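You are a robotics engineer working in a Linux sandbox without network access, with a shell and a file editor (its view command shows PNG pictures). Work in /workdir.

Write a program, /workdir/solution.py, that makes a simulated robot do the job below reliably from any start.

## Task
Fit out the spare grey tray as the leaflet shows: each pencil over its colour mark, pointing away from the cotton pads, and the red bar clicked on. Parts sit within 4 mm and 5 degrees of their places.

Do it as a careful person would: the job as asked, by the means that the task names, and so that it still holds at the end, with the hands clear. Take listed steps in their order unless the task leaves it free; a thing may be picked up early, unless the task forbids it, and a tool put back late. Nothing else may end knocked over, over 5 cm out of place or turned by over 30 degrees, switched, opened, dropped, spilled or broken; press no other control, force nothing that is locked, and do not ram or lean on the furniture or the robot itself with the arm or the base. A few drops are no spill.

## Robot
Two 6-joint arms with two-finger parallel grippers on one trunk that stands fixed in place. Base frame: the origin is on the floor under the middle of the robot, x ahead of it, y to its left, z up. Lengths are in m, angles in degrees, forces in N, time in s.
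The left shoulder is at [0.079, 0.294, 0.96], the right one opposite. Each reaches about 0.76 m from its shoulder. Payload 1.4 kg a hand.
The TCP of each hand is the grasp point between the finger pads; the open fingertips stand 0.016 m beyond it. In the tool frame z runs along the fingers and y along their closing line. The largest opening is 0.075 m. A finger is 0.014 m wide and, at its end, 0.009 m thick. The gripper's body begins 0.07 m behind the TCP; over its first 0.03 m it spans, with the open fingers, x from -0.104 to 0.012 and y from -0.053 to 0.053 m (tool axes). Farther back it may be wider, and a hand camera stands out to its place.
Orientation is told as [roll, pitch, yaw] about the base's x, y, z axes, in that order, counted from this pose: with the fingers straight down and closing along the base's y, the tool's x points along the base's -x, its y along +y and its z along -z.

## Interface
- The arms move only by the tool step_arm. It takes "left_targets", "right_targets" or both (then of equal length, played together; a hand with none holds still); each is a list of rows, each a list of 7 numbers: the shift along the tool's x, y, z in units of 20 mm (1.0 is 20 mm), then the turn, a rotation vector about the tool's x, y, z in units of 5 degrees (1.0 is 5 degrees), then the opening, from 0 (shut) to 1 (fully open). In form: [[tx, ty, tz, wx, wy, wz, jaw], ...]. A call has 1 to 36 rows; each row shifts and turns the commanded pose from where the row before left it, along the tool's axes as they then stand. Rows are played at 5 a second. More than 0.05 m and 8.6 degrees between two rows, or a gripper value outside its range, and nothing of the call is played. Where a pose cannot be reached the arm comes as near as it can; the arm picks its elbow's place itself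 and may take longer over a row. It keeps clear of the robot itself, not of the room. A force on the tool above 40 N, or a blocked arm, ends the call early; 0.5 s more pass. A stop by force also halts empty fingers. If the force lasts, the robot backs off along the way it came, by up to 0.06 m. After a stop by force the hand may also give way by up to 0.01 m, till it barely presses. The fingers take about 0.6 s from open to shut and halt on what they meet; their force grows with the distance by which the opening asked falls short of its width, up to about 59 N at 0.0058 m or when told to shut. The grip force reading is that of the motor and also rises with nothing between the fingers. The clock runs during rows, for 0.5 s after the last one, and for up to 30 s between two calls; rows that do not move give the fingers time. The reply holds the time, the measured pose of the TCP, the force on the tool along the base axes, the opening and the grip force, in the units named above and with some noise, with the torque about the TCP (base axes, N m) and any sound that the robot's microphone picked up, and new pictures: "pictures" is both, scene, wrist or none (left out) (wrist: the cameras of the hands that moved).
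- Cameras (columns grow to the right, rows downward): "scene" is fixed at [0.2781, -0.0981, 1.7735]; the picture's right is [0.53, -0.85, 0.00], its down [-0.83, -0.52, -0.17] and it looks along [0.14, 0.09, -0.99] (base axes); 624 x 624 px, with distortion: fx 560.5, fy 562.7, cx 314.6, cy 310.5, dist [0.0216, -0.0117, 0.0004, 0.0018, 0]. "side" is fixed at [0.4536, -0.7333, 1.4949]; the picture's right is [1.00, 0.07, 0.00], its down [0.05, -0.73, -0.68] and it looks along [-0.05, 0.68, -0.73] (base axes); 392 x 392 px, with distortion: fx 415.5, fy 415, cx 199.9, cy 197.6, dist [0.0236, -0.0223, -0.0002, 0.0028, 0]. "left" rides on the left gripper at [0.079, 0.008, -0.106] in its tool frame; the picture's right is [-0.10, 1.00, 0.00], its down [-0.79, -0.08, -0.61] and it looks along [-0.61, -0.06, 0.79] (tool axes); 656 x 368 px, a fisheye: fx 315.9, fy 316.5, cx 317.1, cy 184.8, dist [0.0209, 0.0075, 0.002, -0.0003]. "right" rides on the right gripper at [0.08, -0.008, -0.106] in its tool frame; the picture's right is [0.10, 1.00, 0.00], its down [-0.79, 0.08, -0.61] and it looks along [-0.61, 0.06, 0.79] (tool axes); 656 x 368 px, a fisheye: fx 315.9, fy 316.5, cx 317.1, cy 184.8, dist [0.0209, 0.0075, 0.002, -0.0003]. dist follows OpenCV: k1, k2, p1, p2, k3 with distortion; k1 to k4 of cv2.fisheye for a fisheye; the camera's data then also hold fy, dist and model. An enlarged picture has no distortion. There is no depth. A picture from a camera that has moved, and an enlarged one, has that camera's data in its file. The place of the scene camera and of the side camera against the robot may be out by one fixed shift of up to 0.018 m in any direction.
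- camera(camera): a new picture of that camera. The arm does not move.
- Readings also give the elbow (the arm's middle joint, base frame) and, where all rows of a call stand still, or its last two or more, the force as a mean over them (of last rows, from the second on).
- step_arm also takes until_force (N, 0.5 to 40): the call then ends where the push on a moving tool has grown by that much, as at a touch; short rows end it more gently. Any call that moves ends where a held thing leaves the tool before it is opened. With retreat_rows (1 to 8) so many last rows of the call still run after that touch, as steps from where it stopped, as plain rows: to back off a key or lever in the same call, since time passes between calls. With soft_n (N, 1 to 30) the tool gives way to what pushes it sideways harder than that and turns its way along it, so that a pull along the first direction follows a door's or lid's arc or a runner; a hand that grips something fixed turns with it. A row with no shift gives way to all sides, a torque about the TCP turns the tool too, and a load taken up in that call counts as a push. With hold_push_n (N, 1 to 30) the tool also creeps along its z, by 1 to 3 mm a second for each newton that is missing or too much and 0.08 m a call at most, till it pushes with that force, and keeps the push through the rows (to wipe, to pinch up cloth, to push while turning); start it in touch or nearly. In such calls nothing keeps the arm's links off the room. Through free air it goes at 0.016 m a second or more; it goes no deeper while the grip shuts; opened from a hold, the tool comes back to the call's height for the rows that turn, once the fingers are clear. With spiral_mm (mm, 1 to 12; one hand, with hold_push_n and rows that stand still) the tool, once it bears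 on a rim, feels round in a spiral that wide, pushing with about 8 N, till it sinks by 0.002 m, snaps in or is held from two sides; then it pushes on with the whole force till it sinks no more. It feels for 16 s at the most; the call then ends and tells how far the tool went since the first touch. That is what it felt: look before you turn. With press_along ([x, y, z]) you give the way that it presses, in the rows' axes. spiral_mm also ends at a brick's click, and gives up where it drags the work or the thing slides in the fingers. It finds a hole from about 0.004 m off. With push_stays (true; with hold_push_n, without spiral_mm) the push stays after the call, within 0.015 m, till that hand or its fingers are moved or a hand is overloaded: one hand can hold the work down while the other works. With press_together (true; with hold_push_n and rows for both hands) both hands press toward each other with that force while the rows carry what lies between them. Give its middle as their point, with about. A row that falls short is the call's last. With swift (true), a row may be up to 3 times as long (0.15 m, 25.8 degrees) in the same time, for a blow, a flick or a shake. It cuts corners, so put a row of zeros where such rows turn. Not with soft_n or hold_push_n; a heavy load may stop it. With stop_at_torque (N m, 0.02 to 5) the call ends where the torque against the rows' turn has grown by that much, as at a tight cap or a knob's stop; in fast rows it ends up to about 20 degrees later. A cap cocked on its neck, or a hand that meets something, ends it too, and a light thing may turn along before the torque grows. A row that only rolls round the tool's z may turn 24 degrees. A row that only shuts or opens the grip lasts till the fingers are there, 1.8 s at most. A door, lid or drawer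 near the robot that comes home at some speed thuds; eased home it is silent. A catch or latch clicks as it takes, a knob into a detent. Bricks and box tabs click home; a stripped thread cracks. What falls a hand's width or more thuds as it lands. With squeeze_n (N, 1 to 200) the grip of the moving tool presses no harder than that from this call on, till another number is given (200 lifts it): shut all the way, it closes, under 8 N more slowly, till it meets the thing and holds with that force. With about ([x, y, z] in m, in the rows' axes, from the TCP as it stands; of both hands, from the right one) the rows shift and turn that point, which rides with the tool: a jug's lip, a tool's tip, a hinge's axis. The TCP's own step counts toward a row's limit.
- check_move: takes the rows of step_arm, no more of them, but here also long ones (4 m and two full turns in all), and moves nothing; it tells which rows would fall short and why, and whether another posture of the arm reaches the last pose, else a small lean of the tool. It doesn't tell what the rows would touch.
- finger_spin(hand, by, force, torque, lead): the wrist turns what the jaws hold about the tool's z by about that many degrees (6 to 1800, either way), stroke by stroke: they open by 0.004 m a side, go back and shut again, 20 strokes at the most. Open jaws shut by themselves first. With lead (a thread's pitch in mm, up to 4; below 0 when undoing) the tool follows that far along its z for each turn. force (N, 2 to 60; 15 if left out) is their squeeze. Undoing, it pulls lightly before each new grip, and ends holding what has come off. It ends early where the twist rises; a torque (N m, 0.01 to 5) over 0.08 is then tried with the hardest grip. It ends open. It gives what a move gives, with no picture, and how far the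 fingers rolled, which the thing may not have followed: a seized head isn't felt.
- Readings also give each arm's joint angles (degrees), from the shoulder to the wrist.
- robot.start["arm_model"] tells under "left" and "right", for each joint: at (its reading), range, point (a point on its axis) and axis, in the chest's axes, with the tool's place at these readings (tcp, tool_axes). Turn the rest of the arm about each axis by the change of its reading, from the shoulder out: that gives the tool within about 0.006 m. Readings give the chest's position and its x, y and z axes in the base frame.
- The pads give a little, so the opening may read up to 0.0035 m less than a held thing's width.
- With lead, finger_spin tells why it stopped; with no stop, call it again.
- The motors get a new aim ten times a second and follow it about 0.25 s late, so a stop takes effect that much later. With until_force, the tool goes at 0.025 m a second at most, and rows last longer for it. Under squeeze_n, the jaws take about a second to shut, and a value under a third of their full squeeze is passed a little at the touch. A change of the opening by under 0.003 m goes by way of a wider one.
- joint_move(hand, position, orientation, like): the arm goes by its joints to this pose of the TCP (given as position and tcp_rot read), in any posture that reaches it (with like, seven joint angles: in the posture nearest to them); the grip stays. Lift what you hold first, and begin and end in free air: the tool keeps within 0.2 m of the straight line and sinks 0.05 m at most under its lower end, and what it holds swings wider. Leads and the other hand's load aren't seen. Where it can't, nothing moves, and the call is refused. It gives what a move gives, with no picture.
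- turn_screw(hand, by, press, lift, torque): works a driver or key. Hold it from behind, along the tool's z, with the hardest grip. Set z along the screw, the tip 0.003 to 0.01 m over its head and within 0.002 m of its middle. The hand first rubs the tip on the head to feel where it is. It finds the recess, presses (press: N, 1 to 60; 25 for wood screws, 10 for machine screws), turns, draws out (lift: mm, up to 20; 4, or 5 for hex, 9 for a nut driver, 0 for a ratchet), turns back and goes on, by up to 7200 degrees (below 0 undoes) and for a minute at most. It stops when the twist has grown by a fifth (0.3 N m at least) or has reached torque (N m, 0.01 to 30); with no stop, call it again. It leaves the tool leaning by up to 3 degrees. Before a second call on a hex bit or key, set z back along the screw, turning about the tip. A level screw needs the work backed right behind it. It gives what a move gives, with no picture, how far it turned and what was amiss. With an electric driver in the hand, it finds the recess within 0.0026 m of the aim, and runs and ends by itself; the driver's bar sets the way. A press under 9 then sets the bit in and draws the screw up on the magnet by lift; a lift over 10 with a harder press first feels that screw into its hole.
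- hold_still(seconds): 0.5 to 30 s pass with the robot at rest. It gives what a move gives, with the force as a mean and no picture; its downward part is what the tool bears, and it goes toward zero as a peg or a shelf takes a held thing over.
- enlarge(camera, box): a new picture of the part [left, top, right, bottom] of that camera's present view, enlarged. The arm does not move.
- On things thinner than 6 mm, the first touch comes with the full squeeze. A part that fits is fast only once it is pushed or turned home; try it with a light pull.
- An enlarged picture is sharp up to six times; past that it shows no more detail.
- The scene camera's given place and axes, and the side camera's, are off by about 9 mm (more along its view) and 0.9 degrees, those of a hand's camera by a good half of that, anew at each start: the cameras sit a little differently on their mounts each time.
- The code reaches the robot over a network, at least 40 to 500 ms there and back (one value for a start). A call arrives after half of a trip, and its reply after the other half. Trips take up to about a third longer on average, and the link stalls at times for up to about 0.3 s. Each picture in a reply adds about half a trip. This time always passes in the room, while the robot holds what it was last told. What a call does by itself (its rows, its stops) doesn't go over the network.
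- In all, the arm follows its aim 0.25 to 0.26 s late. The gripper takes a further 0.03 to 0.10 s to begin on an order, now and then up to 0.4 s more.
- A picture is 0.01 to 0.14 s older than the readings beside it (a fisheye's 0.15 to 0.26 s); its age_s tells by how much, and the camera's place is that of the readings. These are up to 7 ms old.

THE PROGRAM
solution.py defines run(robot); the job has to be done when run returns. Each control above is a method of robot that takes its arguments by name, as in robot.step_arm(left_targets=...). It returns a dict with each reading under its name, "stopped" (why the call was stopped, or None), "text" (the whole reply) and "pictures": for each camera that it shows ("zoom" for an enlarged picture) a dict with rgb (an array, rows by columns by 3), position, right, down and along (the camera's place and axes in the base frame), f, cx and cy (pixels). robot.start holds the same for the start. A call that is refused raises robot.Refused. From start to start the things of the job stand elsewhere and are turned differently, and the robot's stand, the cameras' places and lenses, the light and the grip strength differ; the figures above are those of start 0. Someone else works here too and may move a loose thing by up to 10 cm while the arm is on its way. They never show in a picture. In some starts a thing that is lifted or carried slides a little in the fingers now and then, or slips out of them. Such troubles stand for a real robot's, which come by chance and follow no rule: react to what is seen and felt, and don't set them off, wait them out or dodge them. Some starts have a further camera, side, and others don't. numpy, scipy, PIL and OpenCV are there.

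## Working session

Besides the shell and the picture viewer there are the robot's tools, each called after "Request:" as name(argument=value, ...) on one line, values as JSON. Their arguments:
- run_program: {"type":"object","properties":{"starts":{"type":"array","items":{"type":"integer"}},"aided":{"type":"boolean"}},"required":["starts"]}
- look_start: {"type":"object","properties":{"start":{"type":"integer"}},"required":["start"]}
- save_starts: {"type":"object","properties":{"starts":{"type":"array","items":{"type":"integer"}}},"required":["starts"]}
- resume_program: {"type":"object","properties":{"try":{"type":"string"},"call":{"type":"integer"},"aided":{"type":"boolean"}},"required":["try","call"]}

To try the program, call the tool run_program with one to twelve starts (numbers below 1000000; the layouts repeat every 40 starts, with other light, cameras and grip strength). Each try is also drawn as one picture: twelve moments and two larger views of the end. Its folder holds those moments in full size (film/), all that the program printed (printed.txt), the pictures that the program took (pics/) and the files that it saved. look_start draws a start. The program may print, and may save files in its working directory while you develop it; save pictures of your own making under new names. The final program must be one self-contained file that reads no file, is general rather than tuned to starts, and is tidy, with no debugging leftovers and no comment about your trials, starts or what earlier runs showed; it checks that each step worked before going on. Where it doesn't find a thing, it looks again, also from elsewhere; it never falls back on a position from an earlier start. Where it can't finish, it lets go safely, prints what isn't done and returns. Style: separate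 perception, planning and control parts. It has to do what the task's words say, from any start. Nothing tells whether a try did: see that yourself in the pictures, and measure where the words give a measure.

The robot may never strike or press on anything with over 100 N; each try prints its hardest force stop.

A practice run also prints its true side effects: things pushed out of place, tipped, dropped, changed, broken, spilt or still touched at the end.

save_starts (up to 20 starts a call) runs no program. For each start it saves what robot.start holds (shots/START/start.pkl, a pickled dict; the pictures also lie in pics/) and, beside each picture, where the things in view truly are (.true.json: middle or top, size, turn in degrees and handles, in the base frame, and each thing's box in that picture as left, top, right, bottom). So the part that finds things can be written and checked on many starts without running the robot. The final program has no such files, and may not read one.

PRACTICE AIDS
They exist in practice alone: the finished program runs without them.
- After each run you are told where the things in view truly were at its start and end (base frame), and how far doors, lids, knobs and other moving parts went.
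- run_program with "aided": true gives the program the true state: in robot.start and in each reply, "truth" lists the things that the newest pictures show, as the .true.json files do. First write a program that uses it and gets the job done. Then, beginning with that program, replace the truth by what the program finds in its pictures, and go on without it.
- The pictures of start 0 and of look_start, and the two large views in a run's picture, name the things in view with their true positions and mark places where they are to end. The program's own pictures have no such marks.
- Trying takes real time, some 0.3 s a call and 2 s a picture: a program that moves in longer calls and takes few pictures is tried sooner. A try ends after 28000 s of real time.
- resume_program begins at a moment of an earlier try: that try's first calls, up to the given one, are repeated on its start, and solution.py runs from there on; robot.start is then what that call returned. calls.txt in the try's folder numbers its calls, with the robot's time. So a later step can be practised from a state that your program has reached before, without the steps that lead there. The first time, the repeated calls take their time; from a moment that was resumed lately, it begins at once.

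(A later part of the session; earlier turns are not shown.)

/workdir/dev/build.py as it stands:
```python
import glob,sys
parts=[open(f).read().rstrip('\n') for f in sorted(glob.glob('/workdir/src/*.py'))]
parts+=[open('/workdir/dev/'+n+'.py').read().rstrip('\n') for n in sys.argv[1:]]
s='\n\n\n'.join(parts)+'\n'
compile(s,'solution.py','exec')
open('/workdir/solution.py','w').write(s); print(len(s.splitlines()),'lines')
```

```bash
cd /workdir && wc -l src/*.py && cat src/45_plan.py
```

```text
    22 src/00_head.py
   176 src/10_geometry.py
   165 src/20_model.py
   133 src/21_parts.py
    70 src/30_view.py
   164 src/31_fit.py
    76 src/32_locate.py
   296 src/33_find.py
   152 src/34_lookout.py
   242 src/40_kinematics.py
   480 src/45_plan.py
   263 src/50_arm.py
   440 src/60_job.py
  2679 total
# ======================================================================
# Planning: grasps, ways to let go, and routes
#
# Each choice has a cost: nothing for an upright hand with room to spare, infinity if it cannot be.
# ======================================================================

Grasp = namedtuple("Grasp", "hand hold width cost face")
Pick = namedtuple("Pick", "cost grasp tool opening")
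Drag = namedtuple("Drag", "cost grasp tool shifts")
Put = namedtuple("Put", "cost place opening final")
Handover = namedtuple("Handover", "cost place grasp")
HOVER, DIP = 38.0, 7.0
LAST_RESORT = 25.0


def cheapest(options, refine, tries=14):
    """The best refined option, where `refine` can only add to an option's cost; None if none holds."""
    best = None
    for option in sorted(options, key=lambda o: o[0]):
        if option[0] >= (best.cost if best else np.inf) or tries == 0:
            break
        refined = refine(*option)
        if refined and refined.cost < np.inf:
            tries -= 1
            best = refined if best is None or refined.cost < best.cost else best
    return best


def chest_room(model, tool, points):
    """How far some points in a tool's frame stay from the chest."""
    if carry(model.in_base(tool), points[::5])[:, 0].min() > CHEST_FRONT + 80:
        return np.inf
    return clearance(CHEST, carry(model.as_read(tool), points)).min()


def margins(model, tool, points):
    """How far an arm stays from its joints' limits, its hand from the chest, and its elbow from straight."""
    joints = model.kinematics.solve(model.in_base(tool)) - model.state[2]
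    slack = model.kinematics.slack(joints)
    return slack, chest_room(model, tool, points) if slack >= 0 else np.inf, joints[2]


def off_chest(model, tool, points, room):
    """A tool's pose, moved ahead until some points in its frame have room before the chest."""
    return shift(*max(0.0, room - chest_room(model, tool, points)) * model.base[:3, 0]) @ tool


def effort(model, tool, opening, rise=HOVER):
    """The cost for an arm to hold its tool at a pose and straight above it."""
    worst, points = np.full(3, np.inf), np.vstack(hand_points(math.ceil(opening)))
    for height in {rise, 0.0}:
        worst = np.minimum(worst, margins(model, shift(z=height) @ tool, points))
        if worst[0] < 0.8 or worst[1] < 10:
            return np.inf
    marginal = worst[0] < 2.5 or worst[1] < 17
    return ((np.maximum([10, 40, 58] - worst, 0) / [5, 12, 16]) ** 2).sum() + LAST_RESORT * marginal


def crowding(obstacles, tool, opening, sway=5):
    """The cost of a hand's nearness to things, when its body may be off by `sway`."""
    fingers, body = hand_points(math.ceil(opening))
    room = np.r_[clearance(obstacles, carry(tool, fingers)), (clearance(obstacles, carry(tool, body)) - sway) / 3]
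    if room.min() < 0.3:
        return np.inf
    return 3 * (np.maximum(1 - np.sort(room)[:12] / 3, 0) ** 2).mean() + max(1 - room.min() / 6, 0) ** 2


def pointing(spot, yaw, lean, distance):
    """The pose of a tool that points at a spot from a distance, leaning away from its camera's side."""
    return shift(*spot) @ turn(Z_AXIS, yaw) @ turn(Y_AXIS, -lean) @ DOWN @ shift(z=-distance)


def vantage(model, spot, yaws, distance, slant):
    """A pose from which a hand's camera sees a spot, leaning by `slant` along one of `yaws` if it can."""
    options = [((swing / 30) ** 2 + ((lean - slant) / 20) ** 2 + (more / 40) ** 2,
                pointing(spot, yaw + swing, lean, distance + more))
               for yaw in yaws for swing in (0, -25, 25, -55, 55, -90, 90)
               for lean in (-15, 0, 10, 25, 40) for more in (0, 50, 110)]

    def refine(cost, tool):
        over_chest = max(CHEST_FRONT + 20 - model.in_base(tool @ model.mount)[0, 3], 0)
        return Put(cost + (over_chest / 15) ** 2 + effort(model, tool, 50, 0.0), tool, None, False)

    best = cheapest(options, refine)
    return best and best.place


def backed_off(tool, distance):
    """A tool's pose, drawn back upward in the plane between its fingers."""
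    return shift(*distance * unit(Z_AXIS - tool[2, 1] * tool[:3, 1])) @ tool


def outlook(model, tool, part):
    """The pose from which a hand has its last look at a part that it is to grip at a pose.

    Over a pencil it stands toward its camera's side, which brings the nearer end well into the picture.
    """
    poses = [backed_off(tool, 22) @ shift(x, 0, -24) for x in ((20, 10, 0) if part.kind == "pencil" else (0,))]
    return next((t for t in poses if effort(model, t, 50, 0.0) < LAST_RESORT), backed_off(tool, HOVER))


def dipped(part, place, hold, inset, height, tilt):
    """The tool's pose that tilts a wall over its place, with the nearer end's corner lowest.

    That corner is `inset` from where it is to end, and at `height`.
    """
    end = 1.0 if carry(hold, (0, 0, FINGERTIP))[0] > 0 else -1.0
    corner = (end * part.half[0], 0, -part.half[2])
    return place @ shift(-end * inset, 0, height - FLOOR_Z) @ pivot(corner, Y_AXIS, end * tilt) @ hold


def route(model, target, points, obstacles):
    """True poses that take a hand, whose shape with its load is `points`, clear of things to a pose."""
    def raised(t, height):
        return off_chest(model, shift(z=max(0.0, height - carry(t, points)[:, 2].min())) @ t, points, min(height, 30))

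    start, ways = model.tool(), []
    for height in (-100, 45, 80, 120, 170, 230):
        top, end = raised(start, height), raised(target, height)
        first, last = model.joints_for(top), model.joints_for(end)
        count = int(max(np.abs(last - first).max() / 6.5, gap(top, end)[0] / 32, gap(top, end)[1] / 7)) + 1
        crossing = [raised(model.tool_at(q), height) for q in np.linspace(first, last, count + 1)[1:]]
        rising, sinking = between(start, top, 25, 7), between(end, target, 25, 7)
        room = min(clearance(obstacles, carry(t, points)).min() for t in [top] + crossing)
        slack, chest, _ = np.min([margins(model, t, points) for t in rising + crossing + sinking], 0)
        ways.append((min(room - 9 - min(count, 6), chest - 20, slack * 5), rising + crossing + sinking))
        if ways[-1][0] > 0:
            break
    return max(ways, key=lambda way: way[0])[1]


class Planner:
    """Ways to bring one part to its place: straight, by way of a free spot, or from hand to hand."""

    LEANS = (-30, -20, -10, 0, 10, 20, 28, 36, 46)
    ROLLS, SKEWS = (0, 7, 13, 21, 30, 38, 46), (15, -15, 30, -30, 45, -45)
    STOPOVER, DRAG, HANDOVER = 5.0, 7.0, 8.0

    def __init__(self, world, models, part):
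        self.world, self.models, self.part = world, models, part
        self.obstacles = world.obstacles(part)

    @property
    def top(self):
        """The face of the part that is up where it lies."""
        return max((turn(X_AXIS, a) for a in (0, 90, 180, 270)), key=lambda f: (self.part.pose @ f)[2, 2])

    def grasps(self, face):
        """Grasps by either hand that come down the z of `face` and close along its y."""
        part, points = self.part, carry(inverse(face), self.part.points)
        half = points[:, 0].max()
        for offset in (15.0 if part.kind == "pencil" else PITCH) * np.arange(-4, 5):
            if abs(offset) > half - 10:
                continue
            slab = points[np.abs(points[:, 0] - offset) < 6.9]
            top = slab[:, 2].max()
            across = slab[slab[:, 2] > top - part.bite, 1]
            for end, lean in itertools.product((0, 180), self.LEANS):
                corner = np.clip(lean / 5, -4.3, 4.3) * (-1 if end else 1) * (part.kind != "pencil")
                tip = (offset + corner, (across.min() + across.max()) / 2,
                       top - part.bite + 4 * abs(math.sin(math.radians(lean))))
                hold = face @ pointing(tip, end, lean, FINGERTIP)
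                x, _, z = carry(inverse(hold) @ face, (half if end else -half, 0, 0))
                unseen = min(max(10 - heading((z + 106, 79 - x)), 0) / 4, 1.7) ** 2
                cost = (lean / 20) ** 2 + 2.5 * (offset / half) ** 2 + unseen
                yield from (Grasp(hand, hold, np.ptp(across), cost, face) for hand in self.models)

    def swung(self, grasp, roll, skew):
        """The part's pose once fingers have shut on it that are rolled round its length, and askew to it."""
        centre = carry(grasp.hold, (0, 0, FINGERTIP - 4))
        rolled = pivot(centre * (self.part.kind != "pencil"), grasp.face[:3, 0], roll)
        return self.part.pose @ pivot(centre, grasp.face[:3, 2], skew) @ rolled

    def free_to_turn(self, grasp, skew):
        """Tells whether the part meets nothing while fingers that are askew to it turn it their way."""
        rooms = [clearance(self.obstacles, carry(shift(z=1.5) @ self.swung(grasp, 0, angle), self.part.points)).min()
                 for angle in np.linspace(0, skew, 4)]
        return min(rooms) > min(rooms[0], 0) - 1

    def swings(self, grasp, skews):
        """The rolls and skews, each with a cost, in which an arm reaches a grasp where the part lies."""
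        part = self.part
        ease, steepest = {"pencil": (25, 46), "block": (11, 30), "wall": (14, 38), "bar": (14, 21)}[part.kind]
        in_tray = np.all(np.abs(part.pose[:2, 3]) < TRAY_HALF)
        spare = np.abs(grasp.face[:3, 0]) @ part.half - abs(grasp.face[:3, 0] @ carry(grasp.hold, (0, 0, FINGERTIP)))
        for skew in skews:
            if skew and grasp.width / 2 * abs(math.tan(math.radians(skew))) >= spare - 5:
                continue
            for size in (size for size in self.ROLLS if size <= (21 if skew else steepest)):
                efforts = {roll: effort(self.models[grasp.hand], self.swung(grasp, roll, skew) @ grasp.hold,
                                        grasp.width + 12, 12.0) for roll in {size, -size}}
                yield from ((cost + (roll / ease) ** 2 + abs(skew) / 10, roll, skew)
                            for roll, cost in efforts.items() if cost < np.inf)
                if min(efforts.values()) < 0.3 and not in_tray:
                    break

    def roomy_pick(self, cost, grasp, roll, skew):
        """A pick with its depth and its opening fitted to what lies around; None if there is no room."""
        part, picks = self.part, []
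        span = (grasp.width + 14 * abs(math.sin(math.radians(skew)))) / math.cos(math.radians(skew))
        span += 8 * abs(math.sin(math.radians(roll))) * (part.kind != "pencil")
        if span > FULL_OPENING - 6 or skew and not self.free_to_turn(grasp, skew):
            return None
        itself = placed(part.solids, part.pose)
        most = part.bite - (5.6 if part.kind == "pencil" else 4.3) + 3 * abs(grasp.hold[:3, 2] @ grasp.face[:3, 0])
        if part.kind != "pencil":
            most += min(0.0, 1.5 - grasp.width / 2 * abs(math.tan(math.radians(roll))))
        for rise in np.linspace(0, most, int(most / 1.3) + 2) if most > 0 else [most]:
            shallow = abs(rise) / part.bite + 6 * (rise / part.bite) ** 2
            lifted = grasp._replace(hold=shift(*rise * grasp.face[:3, 2]) @ grasp.hold, cost=grasp.cost + shallow)
            tool = self.swung(grasp, roll, skew) @ lifted.hold
            shut = crowding(self.obstacles, tool, grasp.width)
            for spare, tight in ((16, 0.0), (10, 0.6), (6, 2.0)) if shut < np.inf else ():
                opening = min(span + spare, FULL_OPENING)
                crowded = max(shut, crowding(self.obstacles + itself, tool, opening))
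                picks.append(Pick(cost + shallow + tight + crowded, lifted, tool, opening))
                if crowded < shut + 0.3:
                    break
            if picks and shut < 0.4 and picks[-1].cost < np.inf:
                break
        return min(picks, key=lambda p: p.cost, default=None)

    def tilts(self):
        """Turns, with their costs, out of which the part falls into its place: a roll, or one end up."""
        part = self.part
        if part.kind == "pencil":
            return [((roll / 25) ** 2, turn(X_AXIS, roll)) for roll in (0, 14, -14, 26, -26)]
        raised = [(1.5 + angle / 20, pivot(part.half * (end, 0, -1), Y_AXIS, end * angle))
                  for end in (-1, 1) for angle in (15, 20, 26) if part.kind == "block"]
        skid = 0.85 if part.material == "pads" else 0.25
        raised = [(cost, shift(-skid * tilt[0, 3]) @ tilt) for cost, tilt in raised]
        return [(0.0, np.eye(4))] + [(cost, tilt) for cost, tilt in raised
                                     if clearance(self.obstacles, carry(part.goal @ tilt, part.points)).min() > 1]

    def seats(self, grasp):
        """Poses at the part's place in which a grasp may let go of it, with their costs."""
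        part, model = self.part, self.models[grasp.hand]
        for twin, (awkward, tilt) in itertools.product(part.twins, self.tilts):
            seat = part.goal @ tilt @ twin
            if (seat @ grasp.hold)[2, 2] < (-0.85 if part.kind == "bar" else -0.65) and abs(grasp.hold[0, 1]) < 0.5:
                cost = awkward + effort(model, seat @ grasp.hold, grasp.width + 7)
                tip = carry(twin @ grasp.hold, (0, 0, FINGERTIP))
                if part.kind == "bar":
                    cost += (tip[0] / 14) ** 2
                if part.kind == "wall" and cost < np.inf:
                    cost = max(cost, effort(model, dipped(part, seat, grasp.hold, 3, RIM_Z, DIP), grasp.width, 0.0))
                    cost += (max(tip[2] - part.half[2] + 9, 0) / 2) ** 2
                if cost < np.inf:
                    yield cost, seat

    def ending(self, grasp):
        """How a grasp best lets go of the part at its place, or just over it; None if it cannot."""
        opening = grasp.width + (4.0 if self.part.kind == "pencil" else 7.0)
        if self.part.kind == "pencil":
            offsets = [(0.4 * abs(aside) + 0.15 * lift, shift(aside, 0, lift))
                       for aside in (0, 2, -2) for lift in (0, 2.5, 5, 8, 11, 15)]
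        else:
            lifts = (0, 2.5, 5, 8, 12, 17) if self.part.kind == "block" else (0, 1.5, 3, 5)
            offsets = [(0.6 * lift, shift(z=lift)) for lift in lifts]
        options = [(cost + more, offset @ seat) for cost, seat in self.seats(grasp) for more, offset in offsets]
        return cheapest(options, lambda cost, place: Put(
            cost + crowding(self.obstacles, place @ grasp.hold, opening), place, opening, True), 5)

    def finishers(self):
        """Good grasps for the last leg, of each hand and from each end, with the cost of that leg."""
        groups = {}
        for grasp in self.grasps(np.eye(4)):
            cost = grasp.cost + min((cost for cost, _ in self.seats(grasp)), default=np.inf)
            key = grasp.hand, grasp.hold[0, 0] > 0, np.sign(round(carry(grasp.hold, (0, 0, FINGERTIP))[0] / 40))
            groups.setdefault(key, []).append((cost, grasp))
        best = [option for options in groups.values() for option in sorted(options, key=lambda o: o[0])[:2]]
        endings = [(grasp, self.ending(grasp)) for cost, grasp in best if cost < np.inf]
        return [grasp._replace(cost=grasp.cost + ending.cost) for grasp, ending in endings if ending]

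    def free_spots(self):
        """Level poses on the board, with their costs, at which there is room for the part."""
        part, cell = self.part, 4.0
        taken = np.ones((int(np.ptp(BOARD_X) / cell) + 2, int(np.ptp(BOARD_Y) / cell) + 2), np.uint8)
        taken[1:-1, 1:-1] = 0
        corner = np.array([BOARD_X[0], BOARD_Y[0]]) - cell / 2
        for solid in self.world.solids(part):
            if solid.corners[:, 2].max() > 1:
                cells = np.int32((solid.corners[:, :2] - corner) / cell + 0.5)
                cv2.fillConvexPoly(taken, cv2.convexHull(cells[:, ::-1].copy()), 1)
        room = ndimage.distance_transform_edt(1 - taken) * cell
        outline = np.array(list(itertools.product(np.linspace(-1, 1, 13), (-1, 1), (0,)))) * part.half
        spots = []
        for x, y, yaw in itertools.product(range(*BOARD_X, 25), range(*BOARD_Y, 25), range(0, 360, 30)):
            spot = shift(x, y) @ turn(Z_AXIS, yaw)
            least = ndimage.map_coordinates(room, ((carry(spot, outline)[:, :2] - corner) / cell).T, order=0).min()
            if least > 10:
                spots.append(((max(30 - least, 0) / 15) ** 2, spot))
        return spots[::len(spots) // 400 + 1]

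    def laid_out(self, face):
        """The part's poses on the free spots when the z of `face` points up, with their costs."""
        lie = shift(z=-carry(inverse(face), self.part.points)[:, 2].min()) @ inverse(face)
        return [(cost, spot @ lie) for cost, spot in self.free_spots]

    def stopovers(self):
        """Free spots from which some finisher reaches the part, with the cost of all that follows."""
        last_legs = sorted(self.finishers, key=lambda grasp: grasp.cost)
        options = []
        for cost, spot in self.laid_out(np.eye(4)):
            best = np.inf
            for grasp in last_legs:
                if grasp.cost < best:
                    best = min(best, grasp.cost + effort(self.models[grasp.hand], spot @ grasp.hold, grasp.width + 12))
            options.append((self.STOPOVER + cost + best, spot))
        return options

    def set_down(self, grasp, options):
        """The best of some spots for a grasp to leave the part on; None if it reaches none."""
        def refine(cost, spot):
            tool, opening = spot @ grasp.hold, grasp.width + 8
            cost += effort(self.models[grasp.hand], tool, opening) if tool[2, 2] < -0.65 else np.inf
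            if cost < np.inf:
                lifted = shift(z=max(0.0, 1.0 - carry(tool, hand_points(math.ceil(opening))[0])[:, 2].min()))
                return Put(cost + crowding(self.obstacles, lifted @ tool, opening), lifted @ spot, opening, False)
            return None
        return cheapest(options, refine, 6)

    def aside(self, grasp):
        """Where a grasp lays the part down when it cannot go on: on a free spot, else right below."""
        face = min((turn(X_AXIS, a) for a in (0, 90, 180, 270)), key=lambda f: f[:3, 2] @ grasp.hold[:3, 2])
        here = self.models[grasp.hand].tool() @ inverse(grasp.hold)
        options = [(cost + gap(here, spot)[0] / 200, spot) for cost, spot in self.laid_out(face)]
        below = Put(0.0, self.world.resting(self.part, levelled(here)), grasp.width + 8, False)
        return self.set_down(grasp, options) or below

    def meeting(self, cost, giver, taker):
        """Where two hands best meet to pass the part between their grasps; None if they cannot."""
        fingers, body = hand_points(math.ceil(taker.width + 24))
        others = placed(sum(hand_solids(giver.width + 12), []), giver.hold)
        room = min(clearance(others, carry(taker.hold, points)).min() - margin
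                   for points, margin in ((fingers, 4), (body, 7)))
        if room < 0:
            return None
        down = giver.hold[:3, 2] + taker.hold[:3, 2]
        roll = math.degrees(math.atan2(-down[1], -down[2]) if np.hypot(*down[1:]) > 0.3 else math.pi / 2)
        options = []
        for yaw, more in itertools.product(range(0, 360, 20), (0, -20, 20, 180)):
            rotation = turn(Z_AXIS, yaw) @ turn(X_AXIS, roll + more)
            ways = [(self.models[g.hand].in_base(rotation @ g.hold)[1:3, 2] * (1 if g.hand == "right" else -1, -1))
                    for g in (giver, taker)]
            if np.all(np.array(ways) > (0.3, -0.15)):
                options += [(cost + (max(8 - room, 0) / 8) ** 2 + (wrap(more, 180) / 30) ** 2 + abs(y) / 200,
                             shift(*carry(self.models[giver.hand].base, (x, y, BOARD_HEIGHT + 95))) @ rotation)
                            for x, y in itertools.product((350, 410), (0, -90, 90))]

        def refine(cost, place):
            tools = [(self.models[g.hand], place @ g.hold @ shift(z=back)) for g in (giver, taker) for back in (0, -45)]
            for model, tool in tools:
                cost += effort(model, tool, 40, 0.0) / 2 if cost < np.inf else 0
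            if cost < np.inf:
                cost += sum(crowding(self.obstacles, tool, FULL_OPENING) for _, tool in tools)
            return Handover(cost, place, taker)
        return cheapest(options, refine, 4)

    def onward(self, grasp, keep=None):
        """What best follows once a grasp holds the part: a Put or a Handover; None if nothing can.

        The free spot of `keep`, to which the hand is already on its way, is kept if it will do.
        """
        part = self.part
        if isinstance(keep, Put) and not keep.final:
            return self.set_down(grasp, [(0.0, keep.place)]) or self.onward(grasp)
        ways = [self.ending(grasp)]
        if ways[0] is None or (ways[0].cost > self.STOPOVER and keep is None):
            if abs(grasp.hold[1, 2]) < 0.7 and any((twin @ grasp.hold)[2, 2] < -0.65 for twin in part.twins):
                ways.append(self.set_down(grasp, self.stopovers))
            else:
                options = [(self.HANDOVER + taker.cost, grasp, taker._replace(hold=twin @ taker.hold))
                           for taker in self.finishers for twin in part.twins if taker.hand != grasp.hand]
                ways.append(cheapest(options, self.meeting, 3))
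        return min((way for way in ways if way), key=lambda way: way.cost, default=None)

    def bias(self, grasp, keep):
        """A cost for grasps unlike `keep`, for which the hand is already on its way, and for those tried before."""
        alike = [other and other.hand == grasp.hand and max(gap(other.hold, grasp.hold)) < 9
                 for other in [keep] + self.part.tried]
        return 2.0 * (keep is not None and not alike[0]) + 2.5 * sum(alike[1:])

    def pick(self, keep=None):
        """The pick that begins the best whole way; None if there is none."""
        def refine(_, cost, *approach):
            pick = self.roomy_pick(cost, *approach)
            onward = pick and pick.cost < np.inf and self.onward(pick.grasp)
            return pick._replace(cost=pick.cost + onward.cost) if onward else None

        part, picks = self.part, []
        faces = [self.top, self.top @ turn(Z_AXIS, 90)] if 2 * part.half[0] < FULL_OPENING - 10 else [self.top]
        detour = self.STOPOVER if part.pose[2, 2] > 0.7 else self.HANDOVER
        for skews in ((0,), self.SKEWS):
            options = []
            for grasp in itertools.chain(*map(self.grasps, faces)):
                swings, own = list(self.swings(grasp, skews)), grasp.cost + self.bias(grasp, keep)
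                rest = min([detour] + [cost for cost, _ in self.seats(grasp)]) if swings else 0
                options += [(own + cost + rest, own + cost, grasp, *swing) for cost, *swing in swings]
            picks += filter(None, [cheapest(options, refine, 30 if part.kind == "block" else 8)])
            if part.seated or picks and picks[0].cost < detour + 2:
                break
        return min(picks, key=lambda pick: pick.cost, default=None)

    def slides(self):
        """For each hand, the shifts by which the part slides past all things to where that hand is at ease."""
        part, step = self.part, 10
        size = 2 * np.abs(self.top[:3, :3].T) @ part.half - (6, 6, 3)
        outline = carry(levelled(part.pose) @ self.top, wire(block(size, UNKNOWN), step))
        ranges = [range(min(int((low - along.min()) / step), 0), max(int((high - along.max()) / step), 0) + 1)
                  for (low, high), along in zip((DRAG_X, DRAG_Y), outline.T)]
        shifts = step * np.array(sorted(itertools.product(*ranges, [0]), key=np.linalg.norm), float)[:2500]
        points = (shifts[:, None] + outline).reshape(-1, 3)
        rooms = np.array([clearance([solid], points).reshape(len(shifts), -1).min(1)
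                          for solid in self.world.solids(part) if solid.corners[:, 2].max() > outline[:, 2].min()])
        rooms = rooms[rooms[:, 0] > 0]
        free = np.all(rooms >= np.minimum(rooms[:, :1], 10) - 1, axis=0)
        shifts, tight = shifts[free], (np.maximum(26 - rooms.min(0)[free], 0) / 8) ** 2
        steps = KDTree(shifts).sparse_distance_matrix(KDTree(shifts), 1.5 * step).multiply(1 + tight / 2)
        lengths, before = dijkstra(steps.tocsr(), indices=0, return_predecessors=True)
        for hand, model in self.models.items():
            spots = carry(inverse(model.base), part.pose[:3, 3] + shifts)
            reach = np.hypot(*(spots - model.kinematics.points[0])[:, :2].T)
            faults = np.maximum([(reach - 440) / 55, (260 - spots[:, 0]) / 18], 0)
            way = [np.argmin((faults ** 2).sum(0) + tight + lengths / 100)]
            while way[0]:
                way.insert(0, before[way[0]])
            if len(way) > 2:
                yield hand, shifts[way]

    def presses(self, hand):
        """Ways for a hand to set the lowest point of its shut fingertips on the middle of the part."""
        middle = self.top[:3, 2] * self.part.half
        for tilt, yaw, spin in itertools.product((0, 12, 22, 32, 40, 46), range(0, 360, 30), range(0, 360, 45)):
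            hold = self.top @ pointing((0, 0, 0), yaw, tilt, FINGERTIP) @ turn(Z_AXIS, spin)
            lowest = carry(hold, (*np.sign(np.round(-self.top[:3, 2] @ hold[:3, :2], 3)) * (6.5, 6), FINGERTIP))
            if tilt or not spin:
                yield Grasp(hand, shift(*middle - lowest) @ hold, 0.0, (tilt / 30) ** 2, self.top)

    def drag(self, keep=None):
        """The best way to draw the part, under the shut fingertips, toward where it can be picked; else None."""
        part, options = self.part, []
        _, width, height = np.abs(self.top[:3, :3].T) @ part.half
        for hand, shifts in self.slides() if height < 0.7 * width else ():
            for grasp in self.presses(hand):
                cost = grasp.cost + self.bias(grasp, keep) + len(shifts) / 20
                options.append((cost + effort(self.models[hand], part.pose @ grasp.hold, 30), cost, grasp, shifts))

        def refine(least, cost, grasp, shifts):
            model, tool, worst, ends = self.models[grasp.hand], part.pose @ grasp.hold, 0.0, []
            for k in [*range(0, len(shifts) - 1, 3), len(shifts) - 1]:
                there = shift(*shifts[k]) @ tool
                worst = max(worst, effort(model, there, 0) + crowding(self.obstacles, there, 0, sway=10))
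                if worst == np.inf:
                    break
                ends += [(max(cost + worst + (len(shifts) - 1 - k) / 5, least), k + 1)] * (k > 0)
            cost, count = min(ends, default=(np.inf, 0))
            return Drag(cost, grasp, tool, shifts[:count])

        return cheapest(options, refine, 40)

    def plan(self, keep=None):
        """How to begin: with a Pick, or with a Drag if that makes the whole way better; None if neither can be."""
        part = self.part
        if keep and not keep.width:
            return self.drag(keep) or self.pick(keep)
        pick = self.pick(keep)
        drags = sum(not grasp.width for grasp in part.tried)
        cost = pick.cost + 2 * (len(part.tried) - drags) if pick else np.inf
        drag = self.drag() if cost > self.DRAG + 3 + drags else None
        if drag and pick:
            lying, part.pose = part.pose, self.world.resting(part, shift(*drag.shifts[-1]) @ levelled(part.pose))
            later, part.pose = self.pick(), lying
            if later and self.DRAG + drags + drag.cost + later.cost < cost:
                return drag
        return pick or drag
```

```bash
cd /workdir && cat src/60_job.py
```

```text
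# ======================================================================
# Control: the job
# ======================================================================


class GiveUp(Exception):
    """The job cannot be finished."""


class Scout:
    """Moves the cameras to where they show what has to be known."""

    SWEEP = ((170, -220, 0), (200, 0, 0), (170, 220, 0), (0, 220, 0), (0, 0, 0), (0, -240, 0))

    def __init__(self, lookout, crew, world):
        self.lookout, self.crew, self.world = lookout, crew, world

    def look(self, arm, without=None):
        """A look from where a hand is, and is to go on from."""
        view = self.lookout.look(arm, self.crew.beside(arm), without)
        if view.at_odds:
            self.take_bearings(arm)
            raise Setback("the board does not show where it should")
        return view

    def take_bearings(self, arm):
        """Looks at the board from higher up. Tells whether it shows where it was believed to be."""
        arm.model.loosen()
        for swing in (40, -40, 0) if len(self.crew.at_work()) == 1 else ():
            self.aim(arm, (40, 0, 0), [swing], 190)
            believed = arm.pose
            if self.lookout.look(arm, [], None).fixed:
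                return gap(believed, arm.pose)[0] < 5
        return False

    def aim(self, arm, spot, swings, distance, slant=10):
        """Points a hand at a spot, turned by one of `swings` from the arm's line of reach, as far as it can."""
        reach = heading(np.asarray(spot) - carry(arm.model.base, arm.kinematics.points[0]))
        target = vantage(arm.model, spot, [reach + swing for swing in swings], distance, slant)
        if target is not None:
            with contextlib.suppress(OutOfReach):
                self.crew.travel(arm, target)

    def look_from(self, arm, spot, swings, distance, without=None, slant=10):
        self.aim(arm, spot, swings, distance, slant)
        view = self.lookout.look(arm, self.crew.beside(arm), without)
        if view.at_odds and not self.take_bearings(arm):
            raise Setback("the board does not show where it should")
        return view

    def first_survey(self):
        for arm in self.crew.at_work():
            arm.anchor()
            self.crew.swing_aside(arm)
        surveys = (self.lookout.survey(camera) for camera in self.lookout.cameras)
        survey = next((survey for survey in surveys if survey), None)
        if survey is None:
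            raise Setback("the board does not show")
        self.lookout.locate(survey, self.world.parts)
        for model in self.crew.models.values():
            model.begin(self.lookout.board)

    def calibrate(self, hand):
        """Finds the camera's seat on a hand, and the arm's errors, from a few looks at the tray."""
        arm = self.crew.call_up(hand)
        model, views = arm.model, []
        for y, swing, distance in ((60, 45, 160), (-60, -50, 110), (0, 0, 130), (60, 50, 100), (0, 0, 80)):
            views.append(self.look_from(arm, (10, y, 0), [swing], distance))
            if model.mount is model.lens:
                mount = fit_mount(views, model.lens, arm.opening)
                model.mount = model.mount if mount is None else mount
        mount = fit_mount(views, model.lens, arm.opening)
        if mount is None or sum(view.fixed for view in views) < 2:
            raise Setback("its pictures do not match the board and the fingers")
        model.mount = mount

    def study(self, part):
        """Looks from two sides at a part that may lie anyhow. Tells whether it is found."""
        arm, spot = self.crew.call_up(self.side_of(part.pose[:3, 3])), part.pose[:3, 3]
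        views = [self.look_from(arm, spot, [swing], 110, part, slant=20) for swing in (-45, 45)]
        found = any(self.lookout.track(view, part) for view in reversed(views))
        if found:
            self.lookout.pin_down(views, part)
        return found

    def side_of(self, spot):
        return "left" if carry(self.lookout.board, spot)[1] > 0 else "right"

    def search(self, part):
        """Looks for a part with the fixed cameras, and then with the hands' cameras all over the board."""
        self.crew.call_up()
        for camera in self.lookout.cameras:
            survey = self.lookout.survey(camera)
            if survey:
                self.lookout.locate(survey, [part])
            if part.pose is not None and self.study(part):
                return
            self.crew.call_up()
        for spot in self.SWEEP:
            part.pose = None
            view = self.look_from(self.crew.call_up(self.side_of(spot)), spot, [0], 150)
            if self.lookout.track(view, part) and self.study(part):
                return
        part.pose = None
        raise Setback("it is nowhere to be seen")

    def inspect(self, part, view=None):
        """Takes note of how a part sits in its place. Unless a view leaves no doubt, it looks from the side."""
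        arm, block = self.crew.nearest(), part.kind == "block"
        along = heading(part.goal[:3, 0]) - heading(part.goal[:3, 3] - arm.model.stand[:3, 3])
        sightings = [s for s in [view and self.lookout.in_place(view, part)] if s and s.likely]
        settled = sightings and not block and sightings[0].clear and part.sits(sightings[0].pose, 0.6)
        wanted = 2 if block else len(sightings) + (not settled)
        for swing, distance in ((90, 90), (40, 110), (150, 100)):
            if len(sightings) < wanted:
                view = self.look_from(arm, part.goal[:3, 3], [along - swing, along + swing], distance, part,
                                      slant=25 if block else 10)
                sightings += [s for s in [self.lookout.in_place(view, part, *sightings[-1:])] if s.likely]
        part.seen_at(sightings[-1].pose if sightings else None)

    def review(self):
        """Looks over all that has been laid loose into the tray, and more closely where it seems to have moved."""
        for kind, y in (("pencil", PENCIL_Y), ("block", DIVIDER_Y + 45)):
            view = self.look_from(self.crew.nearest(), (0, y, RIM_Z), [0], 110)
            for part in self.world.parts:
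                if part.fitted and part.kind == kind:
                    sighting = self.lookout.in_place(view, part)
                    if not (sighting.likely and part.sits(sighting.pose)):
                        self.inspect(part)


class Fitter:
    """Picks parts up and brings them to their places."""

    def __init__(self, scout):
        self.scout, self.lookout, self.crew, self.world = scout, scout.lookout, scout.crew, scout.world

    def planner(self, part):
        return Planner(self.world, self.crew.models, part)

    def fit(self, part):
        """Brings a part to its place. One that is nearly there, and cannot be taken again, is left."""
        for _ in range(6):
            if part.pose is None:
                self.scout.search(part)
            if part.kind == "bar" and part.tried and self.crew.latched:
                part.seen_at(part.goal)
            elif part.kind != "bar" and part.sits(part.pose, 3):
                self.scout.inspect(part)
            if part.fitted:
                return
            plan = self.planner(part).plan()
            if part.sits(part.pose, 3) and (len(part.tried) > 6 or plan is None):
                part.left = True
                return
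            arm, plan = self.approach(part, plan)
            part.tried.append(plan.grasp)
            if isinstance(plan, Drag):
                self.draw(arm, part, plan)
            else:
                self.take(arm, part, plan)
                self.deliver(arm)
            if part.fitted:
                return
        raise Setback("it has only been moved about")

    def approach(self, part, plan):
        """Brings a hand before a part until its own look bears the plan out. Tells the arm, and the plan by then."""
        studied = False
        for _ in range(5):
            if plan is None:
                part.pose = None
                raise Setback("no hand can take it where it lies")
            arm = self.crew.call_up(plan.grasp.hand)
            part.tried.append(plan.grasp)
            self.crew.travel(arm, outlook(arm.model, plan.tool, part))
            view = self.scout.look(arm, part)
            part.tried.pop()
            if not self.lookout.track(view, part) and not studied:
                studied = self.scout.study(part)
                if not studied:
                    part.pose = None
                    raise Setback("it is not where it was")
            plan = self.planner(part).plan(plan.grasp)
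            if plan and plan.grasp.hand == arm.hand:
                if max(gap(arm.pose, outlook(arm.model, plan.tool, part))) < 18:
                    return arm, plan
        raise Setback("it does not keep still")

    def take(self, arm, part, pick):
        part.pose, part.seated = None, False
        self.crew.forget_sounds()
        arm.set_jaw(pick.opening)
        arm.move([backed_off(pick.tool, 16)])
        self.grip(arm, part, pick.grasp, pick.tool)
        arm.creep(shift(z=8) @ arm.pose)
        arm.move([off_chest(arm.model, shift(z=HOVER - 8) @ arm.pose, arm.points(), 20)])

    def draw(self, arm, part, drag):
        """Presses the shut fingertips on a part and draws it along."""
        lying, part.pose, part.seated = levelled(part.pose), None, False
        arm.set_jaw(0, squeeze_n=12)
        arm.move([shift(z=12) @ drag.tool])
        arm.creep(drag.tool)
        come = arm.drag(5, [*drag.shifts[2:-1:2], drag.shifts[-1]])
        arm.creep(shift(z=12) @ arm.pose)
        part.pose = self.world.resting(part, shift(*come) @ lying)
        arm.move([off_chest(arm.model, shift(z=HOVER) @ arm.pose, arm.points(), 20)])
        arm.open_wide()

    def grip(self, arm, part, grasp, tool):
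        """Moves open fingers round a part, down onto the ground if it is that low, and shuts them on it."""
        arm.creep(tool)
        arm.settle(tool, 1.5)
        if gap(arm.pose, tool)[0] > 4:
            raise Setback("the fingers have met something")
        grounds = [solid for solid in self.world.solids(part) if solid.material in GROUNDS]
        if clearance(grounds, carry(tool, hand_points(math.ceil(grasp.width))[0])).min() < 2:
            arm.creep(shift(z=-4) @ tool)
        arm.set_jaw(0, squeeze_n=12 if part.material == "pads" else 25)
        if not max(grasp.width - 6, 0.8) < arm.opening < grasp.width + (7 if part.kind == "bar" else 4):
            raise Setback("the fingers have not shut on it")
        offset = step_of(inverse(tool) @ arm.pose)
        arm.part, arm.grasp = part, grasp._replace(hold=grasp.hold @ nudge(offset * [1, 0, 1, 0, 1, 0]),
                                                   width=max(grasp.width, arm.opening))

    def check_hold(self, arm):
        """Takes note of how the hand's camera now shows the part in the hand."""
        view = self.scout.look(arm)
        hold = self.lookout.in_hand(view, arm) if arm.opening > 0.8 else None
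        if hold is None:
            raise Setback("it does not show in the hand")
        arm.grasp = arm.grasp._replace(hold=hold)

    def deliver(self, arm):
        """Brings a held part to its place, or to a free spot from which it can be taken better."""
        part = arm.part
        way = self.planner(part).onward(arm.grasp)
        for _ in range(5):
            if way is None:
                raise Setback("it cannot be brought to its place as it is held")
            if isinstance(way, Handover):
                arm = self.hand_over(arm, way)
            else:
                self.crew.travel(arm, shift(z=HOVER) @ way.place @ arm.grasp.hold)
                self.check_hold(arm)
            way = self.planner(part).onward(arm.grasp, way)
            if isinstance(way, Put) and max(gap(arm.part_pose, shift(z=HOVER) @ way.place)) < 14:
                break
        else:
            raise Setback("it does not keep still in the hand")
        settings = {"wall": self.slot_in, "pencil": self.lay, "block": self.nest, "bar": self.click_on}
        (settings[part.kind] if way.final else self.lower)(arm, way.place)
        self.let_go(arm, way)
        if way.final and part.kind == "bar":
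            if not arm.latched:
                raise Setback("it has come off again")
            part.seen_at(part.goal)
        elif way.final:
            self.scout.inspect(part, None if part.kind == "wall" else self.scout.look(arm, part))
            if not part.fitted:
                raise Setback("it does not sit in its place")

    def hand_over(self, giver, meeting):
        """Passes a part to the other hand, and tells which arm that is."""
        part, grasp = giver.part, meeting.grasp
        taker = self.crew.arms[grasp.hand]
        self.crew.travel(giver, meeting.place @ giver.grasp.hold)
        self.check_hold(giver)
        taker.set_jaw(grasp.width + 24)
        where = giver.part_pose
        self.crew.travel(taker, where @ grasp.hold @ shift(z=-75))
        for back in (65, 35):
            taker.move([where @ grasp.hold @ shift(z=-back)])
            where = self.lookout.offered(self.scout.look(taker), giver, where)
            if where is None:
                raise Setback("the other hand does not see it")
        taker.move([where @ grasp.hold @ shift(z=-16)])
        self.grip(taker, part, grasp, where @ grasp.hold)
        giver.set_jaw(giver.grasp.width + 12)
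        giver.part = None
        giver.move([giver.pose @ shift(z=-55)], 6)
        giver.open_wide()
        self.crew.park(giver)
        return taker

    @staticmethod
    def lower(arm, place):
        tool = place @ arm.grasp.hold
        arm.move([shift(z=12) @ tool])
        arm.settle(shift(z=12) @ tool, 1.8)
        if arm.creep(tool) < 5:
            arm.settle(tool, 1.5)

    def lay(self, arm, place):
        """Brings a pencil over its notches, and corrects its place along them by a last look."""
        self.lower(arm, place)
        self.check_hold(arm)
        arm.settle(place @ arm.grasp.hold, (1.8, 0.9, 2.0))

    def nest(self, arm, place):
        """Lowers a block between the ribs of its pocket, a little aside each time that it catches on one."""
        axes = np.abs(arm.part.goal[:3, :3])
        for aside in (0, 0, 1.5, -1.5):
            aim = place @ shift(y=aside)
            arm.move([shift(z=10) @ aim @ arm.grasp.hold], 6)
            self.check_hold(arm)
            arm.settle(shift(z=10) @ aim @ arm.grasp.hold, axes @ (1.5, 0.9, 2.0))
            if arm.creep(shift(z=-1.5) @ aim @ arm.grasp.hold) < 3.6:
                arm.settle(shift(z=0.5) @ aim @ arm.grasp.hold, axes @ (1.3, 4.0, 3.5))
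                return
        raise Setback("it does not go down into its pocket")

    def slot_in(self, arm, place):
        """Dips one end of a wall into the tray, slides that end home, and lets the other follow."""
        part = arm.part
        depth, insets = (21.0, (1.8, 4.0, 0.0, 2.5)) if part.material == "divider" else (24.5, (6.0, 8.0, 4.0))

        def at(inset, height, tilt):
            return dipped(part, place, arm.grasp.hold, inset, height, tilt)

        for inset in insets:
            arm.move([at(inset, RIM_Z + 6, DIP)], 8)
            self.check_hold(arm)
            arm.settle(at(inset, RIM_Z + 6, DIP), 1.3)
            if (arm.creep(at(inset, depth, DIP)) < 4.5
                    and arm.creep(at(-3, depth, DIP), at(-3, depth - 1, 0), at(-1, 15, 0)) < 4.5
                    and arm.creep(at(0, FLOOR_Z - 1.5, 0)) < 5.5):
                return
            self.lift(arm, RIM_Z + 8)
        raise Setback("it does not go down its slots")

    def click_on(self, arm, place):
        """Sets the bar's legs over the rim and presses it down, a little aside each time that it does not snap."""
        for force, x, y in ((20, 0, 0), (27, 0, 0), (24, 2.5, 0), (24, -2.5, 0), (24, 0, 1.5), (24, 0, -1.5)):
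            self.lower(arm, shift(x, y, 2) @ place)
            if arm.click(force):
                return
            self.lift(arm, RIM_Z + 12)
            self.check_hold(arm)
        raise Setback("it does not click on")

    @staticmethod
    def lift(arm, height):
        """Raises a hand until it and its load are above a height."""
        rise = height - carry(arm.pose, arm.points())[:, 2].min()
        if rise > 0:
            arm.move([shift(z=rise) @ arm.pose], 5, learn=False)

    def let_go(self, arm, put):
        part, where = arm.part, arm.part_pose
        arm.set_jaw(put.opening)
        fast = put.final and part.kind in ("wall", "bar")
        part.pose, arm.part = part.upright(where if fast else self.world.resting(part, levelled(where))), None
        arm.creep(backed_off(arm.pose, 12))
        arm.move([off_chest(arm.model, shift(z=HOVER) @ arm.pose, arm.points(), 20)])
        arm.open_wide()

    def free_hands(self):
        """After a setback: lays down what a hand still holds, and leaves the hands open and clear."""
        for arm in sorted(self.crew.at_work(), key=lambda arm: arm.part is not None):
            if arm.part and (arm.opening < max(arm.grasp.width - 6, 0.8) or arm.part.kind == "bar" and arm.latched):
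                arm.part = None
            if arm.part:
                self.crew.call_up(arm.hand)
                self.lift(arm, RIM_Z + 35)
                put = self.planner(arm.part).aside(arm.grasp)
                self.crew.travel(arm, shift(z=RIM_Z + 35) @ put.place @ arm.grasp.hold)
                self.lower(arm, put.place)
                self.let_go(arm, put)
            elif not arm.idle:
                arm.set_jaw(max(arm.jaw, arm.opening + 5), ease=not arm.latched)
                arm.creep(backed_off(arm.pose, 12))
                self.lift(arm, RIM_Z + 15)
                arm.open_wide()


class Job:
    """The leaflet's steps in their order, each checked and begun anew where it has not worked."""

    def __init__(self, robot):
        self.troubles = (Setback, robot.Refused)
        self.world = World()
        self.crew = Crew(robot, self.world)
        self.scout = Scout(Lookout(robot, self.world), self.crew, self.world)
        self.fitter = Fitter(self.scout)

    def persist(self, name, step, attempts):
        for attempt in range(attempts):
            try:
                if attempt:
                    self.fitter.free_hands()
                return step()
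            except self.troubles as trouble:
                print(f"{name}: {trouble}")
        raise GiveUp(name)

    def do(self):
        self.persist("first survey", self.scout.first_survey, 3)
        for hand in self.crew.arms:
            self.persist(f"{hand} camera", functools.partial(self.scout.calibrate, hand), 3)
        self.persist("red bar", self.close, 6)
        self.persist("review", self.scout.review, 3)

    def close(self):
        """Clicks the bar on, once all else is seen to be in its place."""
        *contents, bar = self.world.parts
        if bar.tried and bar.pose is None:
            self.scout.search(bar)
        self.complete(contents)
        self.fitter.fit(bar)

    def complete(self, parts):
        """Fits those of some parts that are not in their places, until a review finds them all there."""
        for _ in range(3):
            for part in parts:
                if not (part.fitted or part.left):
                    self.persist(part.name, functools.partial(self.fitter.fit, part), 6)
            self.persist("review", self.scout.review, 3)
            if all(part.fitted or part.left for part in parts):
                return
        raise GiveUp("parts do not stay in their places")

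    def withdraw(self):
        self.fitter.free_hands()
        self.crew.call_up()


def run(robot):
    job = Job(robot)
    try:
        job.do()
    except GiveUp as step:
        print(f"Given up at: {step}")
    try:
        job.persist("withdrawing", job.withdraw, 3)
    except GiveUp:
        print("Not done: the hands are not clear")
    missing = [part.name for part in job.world.parts if not part.fitted]
    print("Not done: " + ", ".join(missing) if missing else "The tray is fitted out.")
```

```bash
cd /workdir && cat dev/u2.py && sed -i 's/ROLLS, SKEWS = (0, 7, 13, 21, 30, 38, 46)/ROLLS, SKEWS = (0, 7, 13, 21, 25, 30, 38, 46)/' src/45_plan.py && export OMP_NUM_THREADS=1 OPENBLAS_NUM_THREADS=1 && python dev/build.py dbg err4 && (time python dev/u2.py 13 25 > /tmp/a.txt 2>&1 & time python dev/u2.py 26 10 > /tmp/b.txt 2>&1; wait); cat /tmp/a.txt /tmp/b.txt
```

```text
exec(open('/workdir/dev/plib.py').read())
def gd(g): return g.hand[0]+'%d'%np.degrees(np.arccos(np.clip(-g.hold[:3,2]@g.face[:3,2],-1,1)))+':'
kinds=os.environ.get('K','rest bar').split()
def trace(W,M,p):
    txt=''
    for leg in range(4):
        P=Planner(W,M,p); k=P.plan()
        if k is None: txt+='NOPLAN'; break
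        if isinstance(k,Drag):
            txt+='D%.0f(%d,%d)'%(k.cost,*k.shifts[-1,:2])+gd(k.grasp); p.pose=W.resting(p,shift(*k.shifts[-1])@levelled(p.pose)); continue
        o=P.onward(k.grasp); sw=step_of(inverse(k.grasp.face)@inverse(p.pose)@k.tool@inverse(k.grasp.hold)@k.grasp.face)
        txt+=gd(k.grasp)+"%.0f"%k.cost+"r%.0f"%sw[3]*bool(abs(sw[3])>5)+"k%.0f"%sw[5]*bool(abs(sw[5])>5)+'w%.0f'%k.grasp.width+'z%.0f'%(k.grasp.face[:3,2]@carry(k.grasp.hold,(0,0,16)))
        if isinstance(o,Handover): txt+='H'; o=P.onward(o.grasp)
        if o.final: break
        txt+='S'; p.pose=o.place
    return txt
if __name__=='__main__':
  for s in map(int,sys.argv[1:]):
    W,M,O=setup(s); out=[]; T0=time.time()
    for p in W.parts:
        if p.material in kinds or p.kind in kinds:
            at='(%d,%d,%d|%d)'%(*p.pose[:3,3],heading(p.pose[:3,0])%180)
            out.append(p.name[:2]+at+trace(W,M,p))
        p.pose=p.goal
    print(s,O[:2].round(),' '.join(out),'%.0fs'%(time.time()-T0),flush=True)
2833 lines
13 [306. -95.] fi(-112,37,0|93)r10:12r-25w6z-0 se(293,79,0|84)r10:6r-21k15w6z-0 re(261,-135,8|8)r10:7w14z-8Sr0:2w8z3 54s
25 [406. -95.] fi(293,4,0|91)r0:14r38w6z1 se(276,252,0|73)D3(-170,200)l32:l0:16w18z-3H re(211,-151,10|26)r19:2r7w8z5 63s
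26 [406. -95.] fi(263,139,0|88)l36:23r21k15w6z9Sr10:1w6z-5 se(290,10,0|90)r27:13r-30w6z1 re(173,-90,11|0)r19:2w8z5 36s
10 [406. -45.] fi(181,-218,8|59)r10:1r-7w6z-5 se(168,-123,8|165)r10:1w6z-5 re(288,7,3|101)r46:21r21k-30w8z6Sr10:1w8z4 13s
real	0m50.548s
user	0m49.825s
sys	0m0.121s

real	1m59.187s
user	1m57.378s
sys	0m0.846s
```

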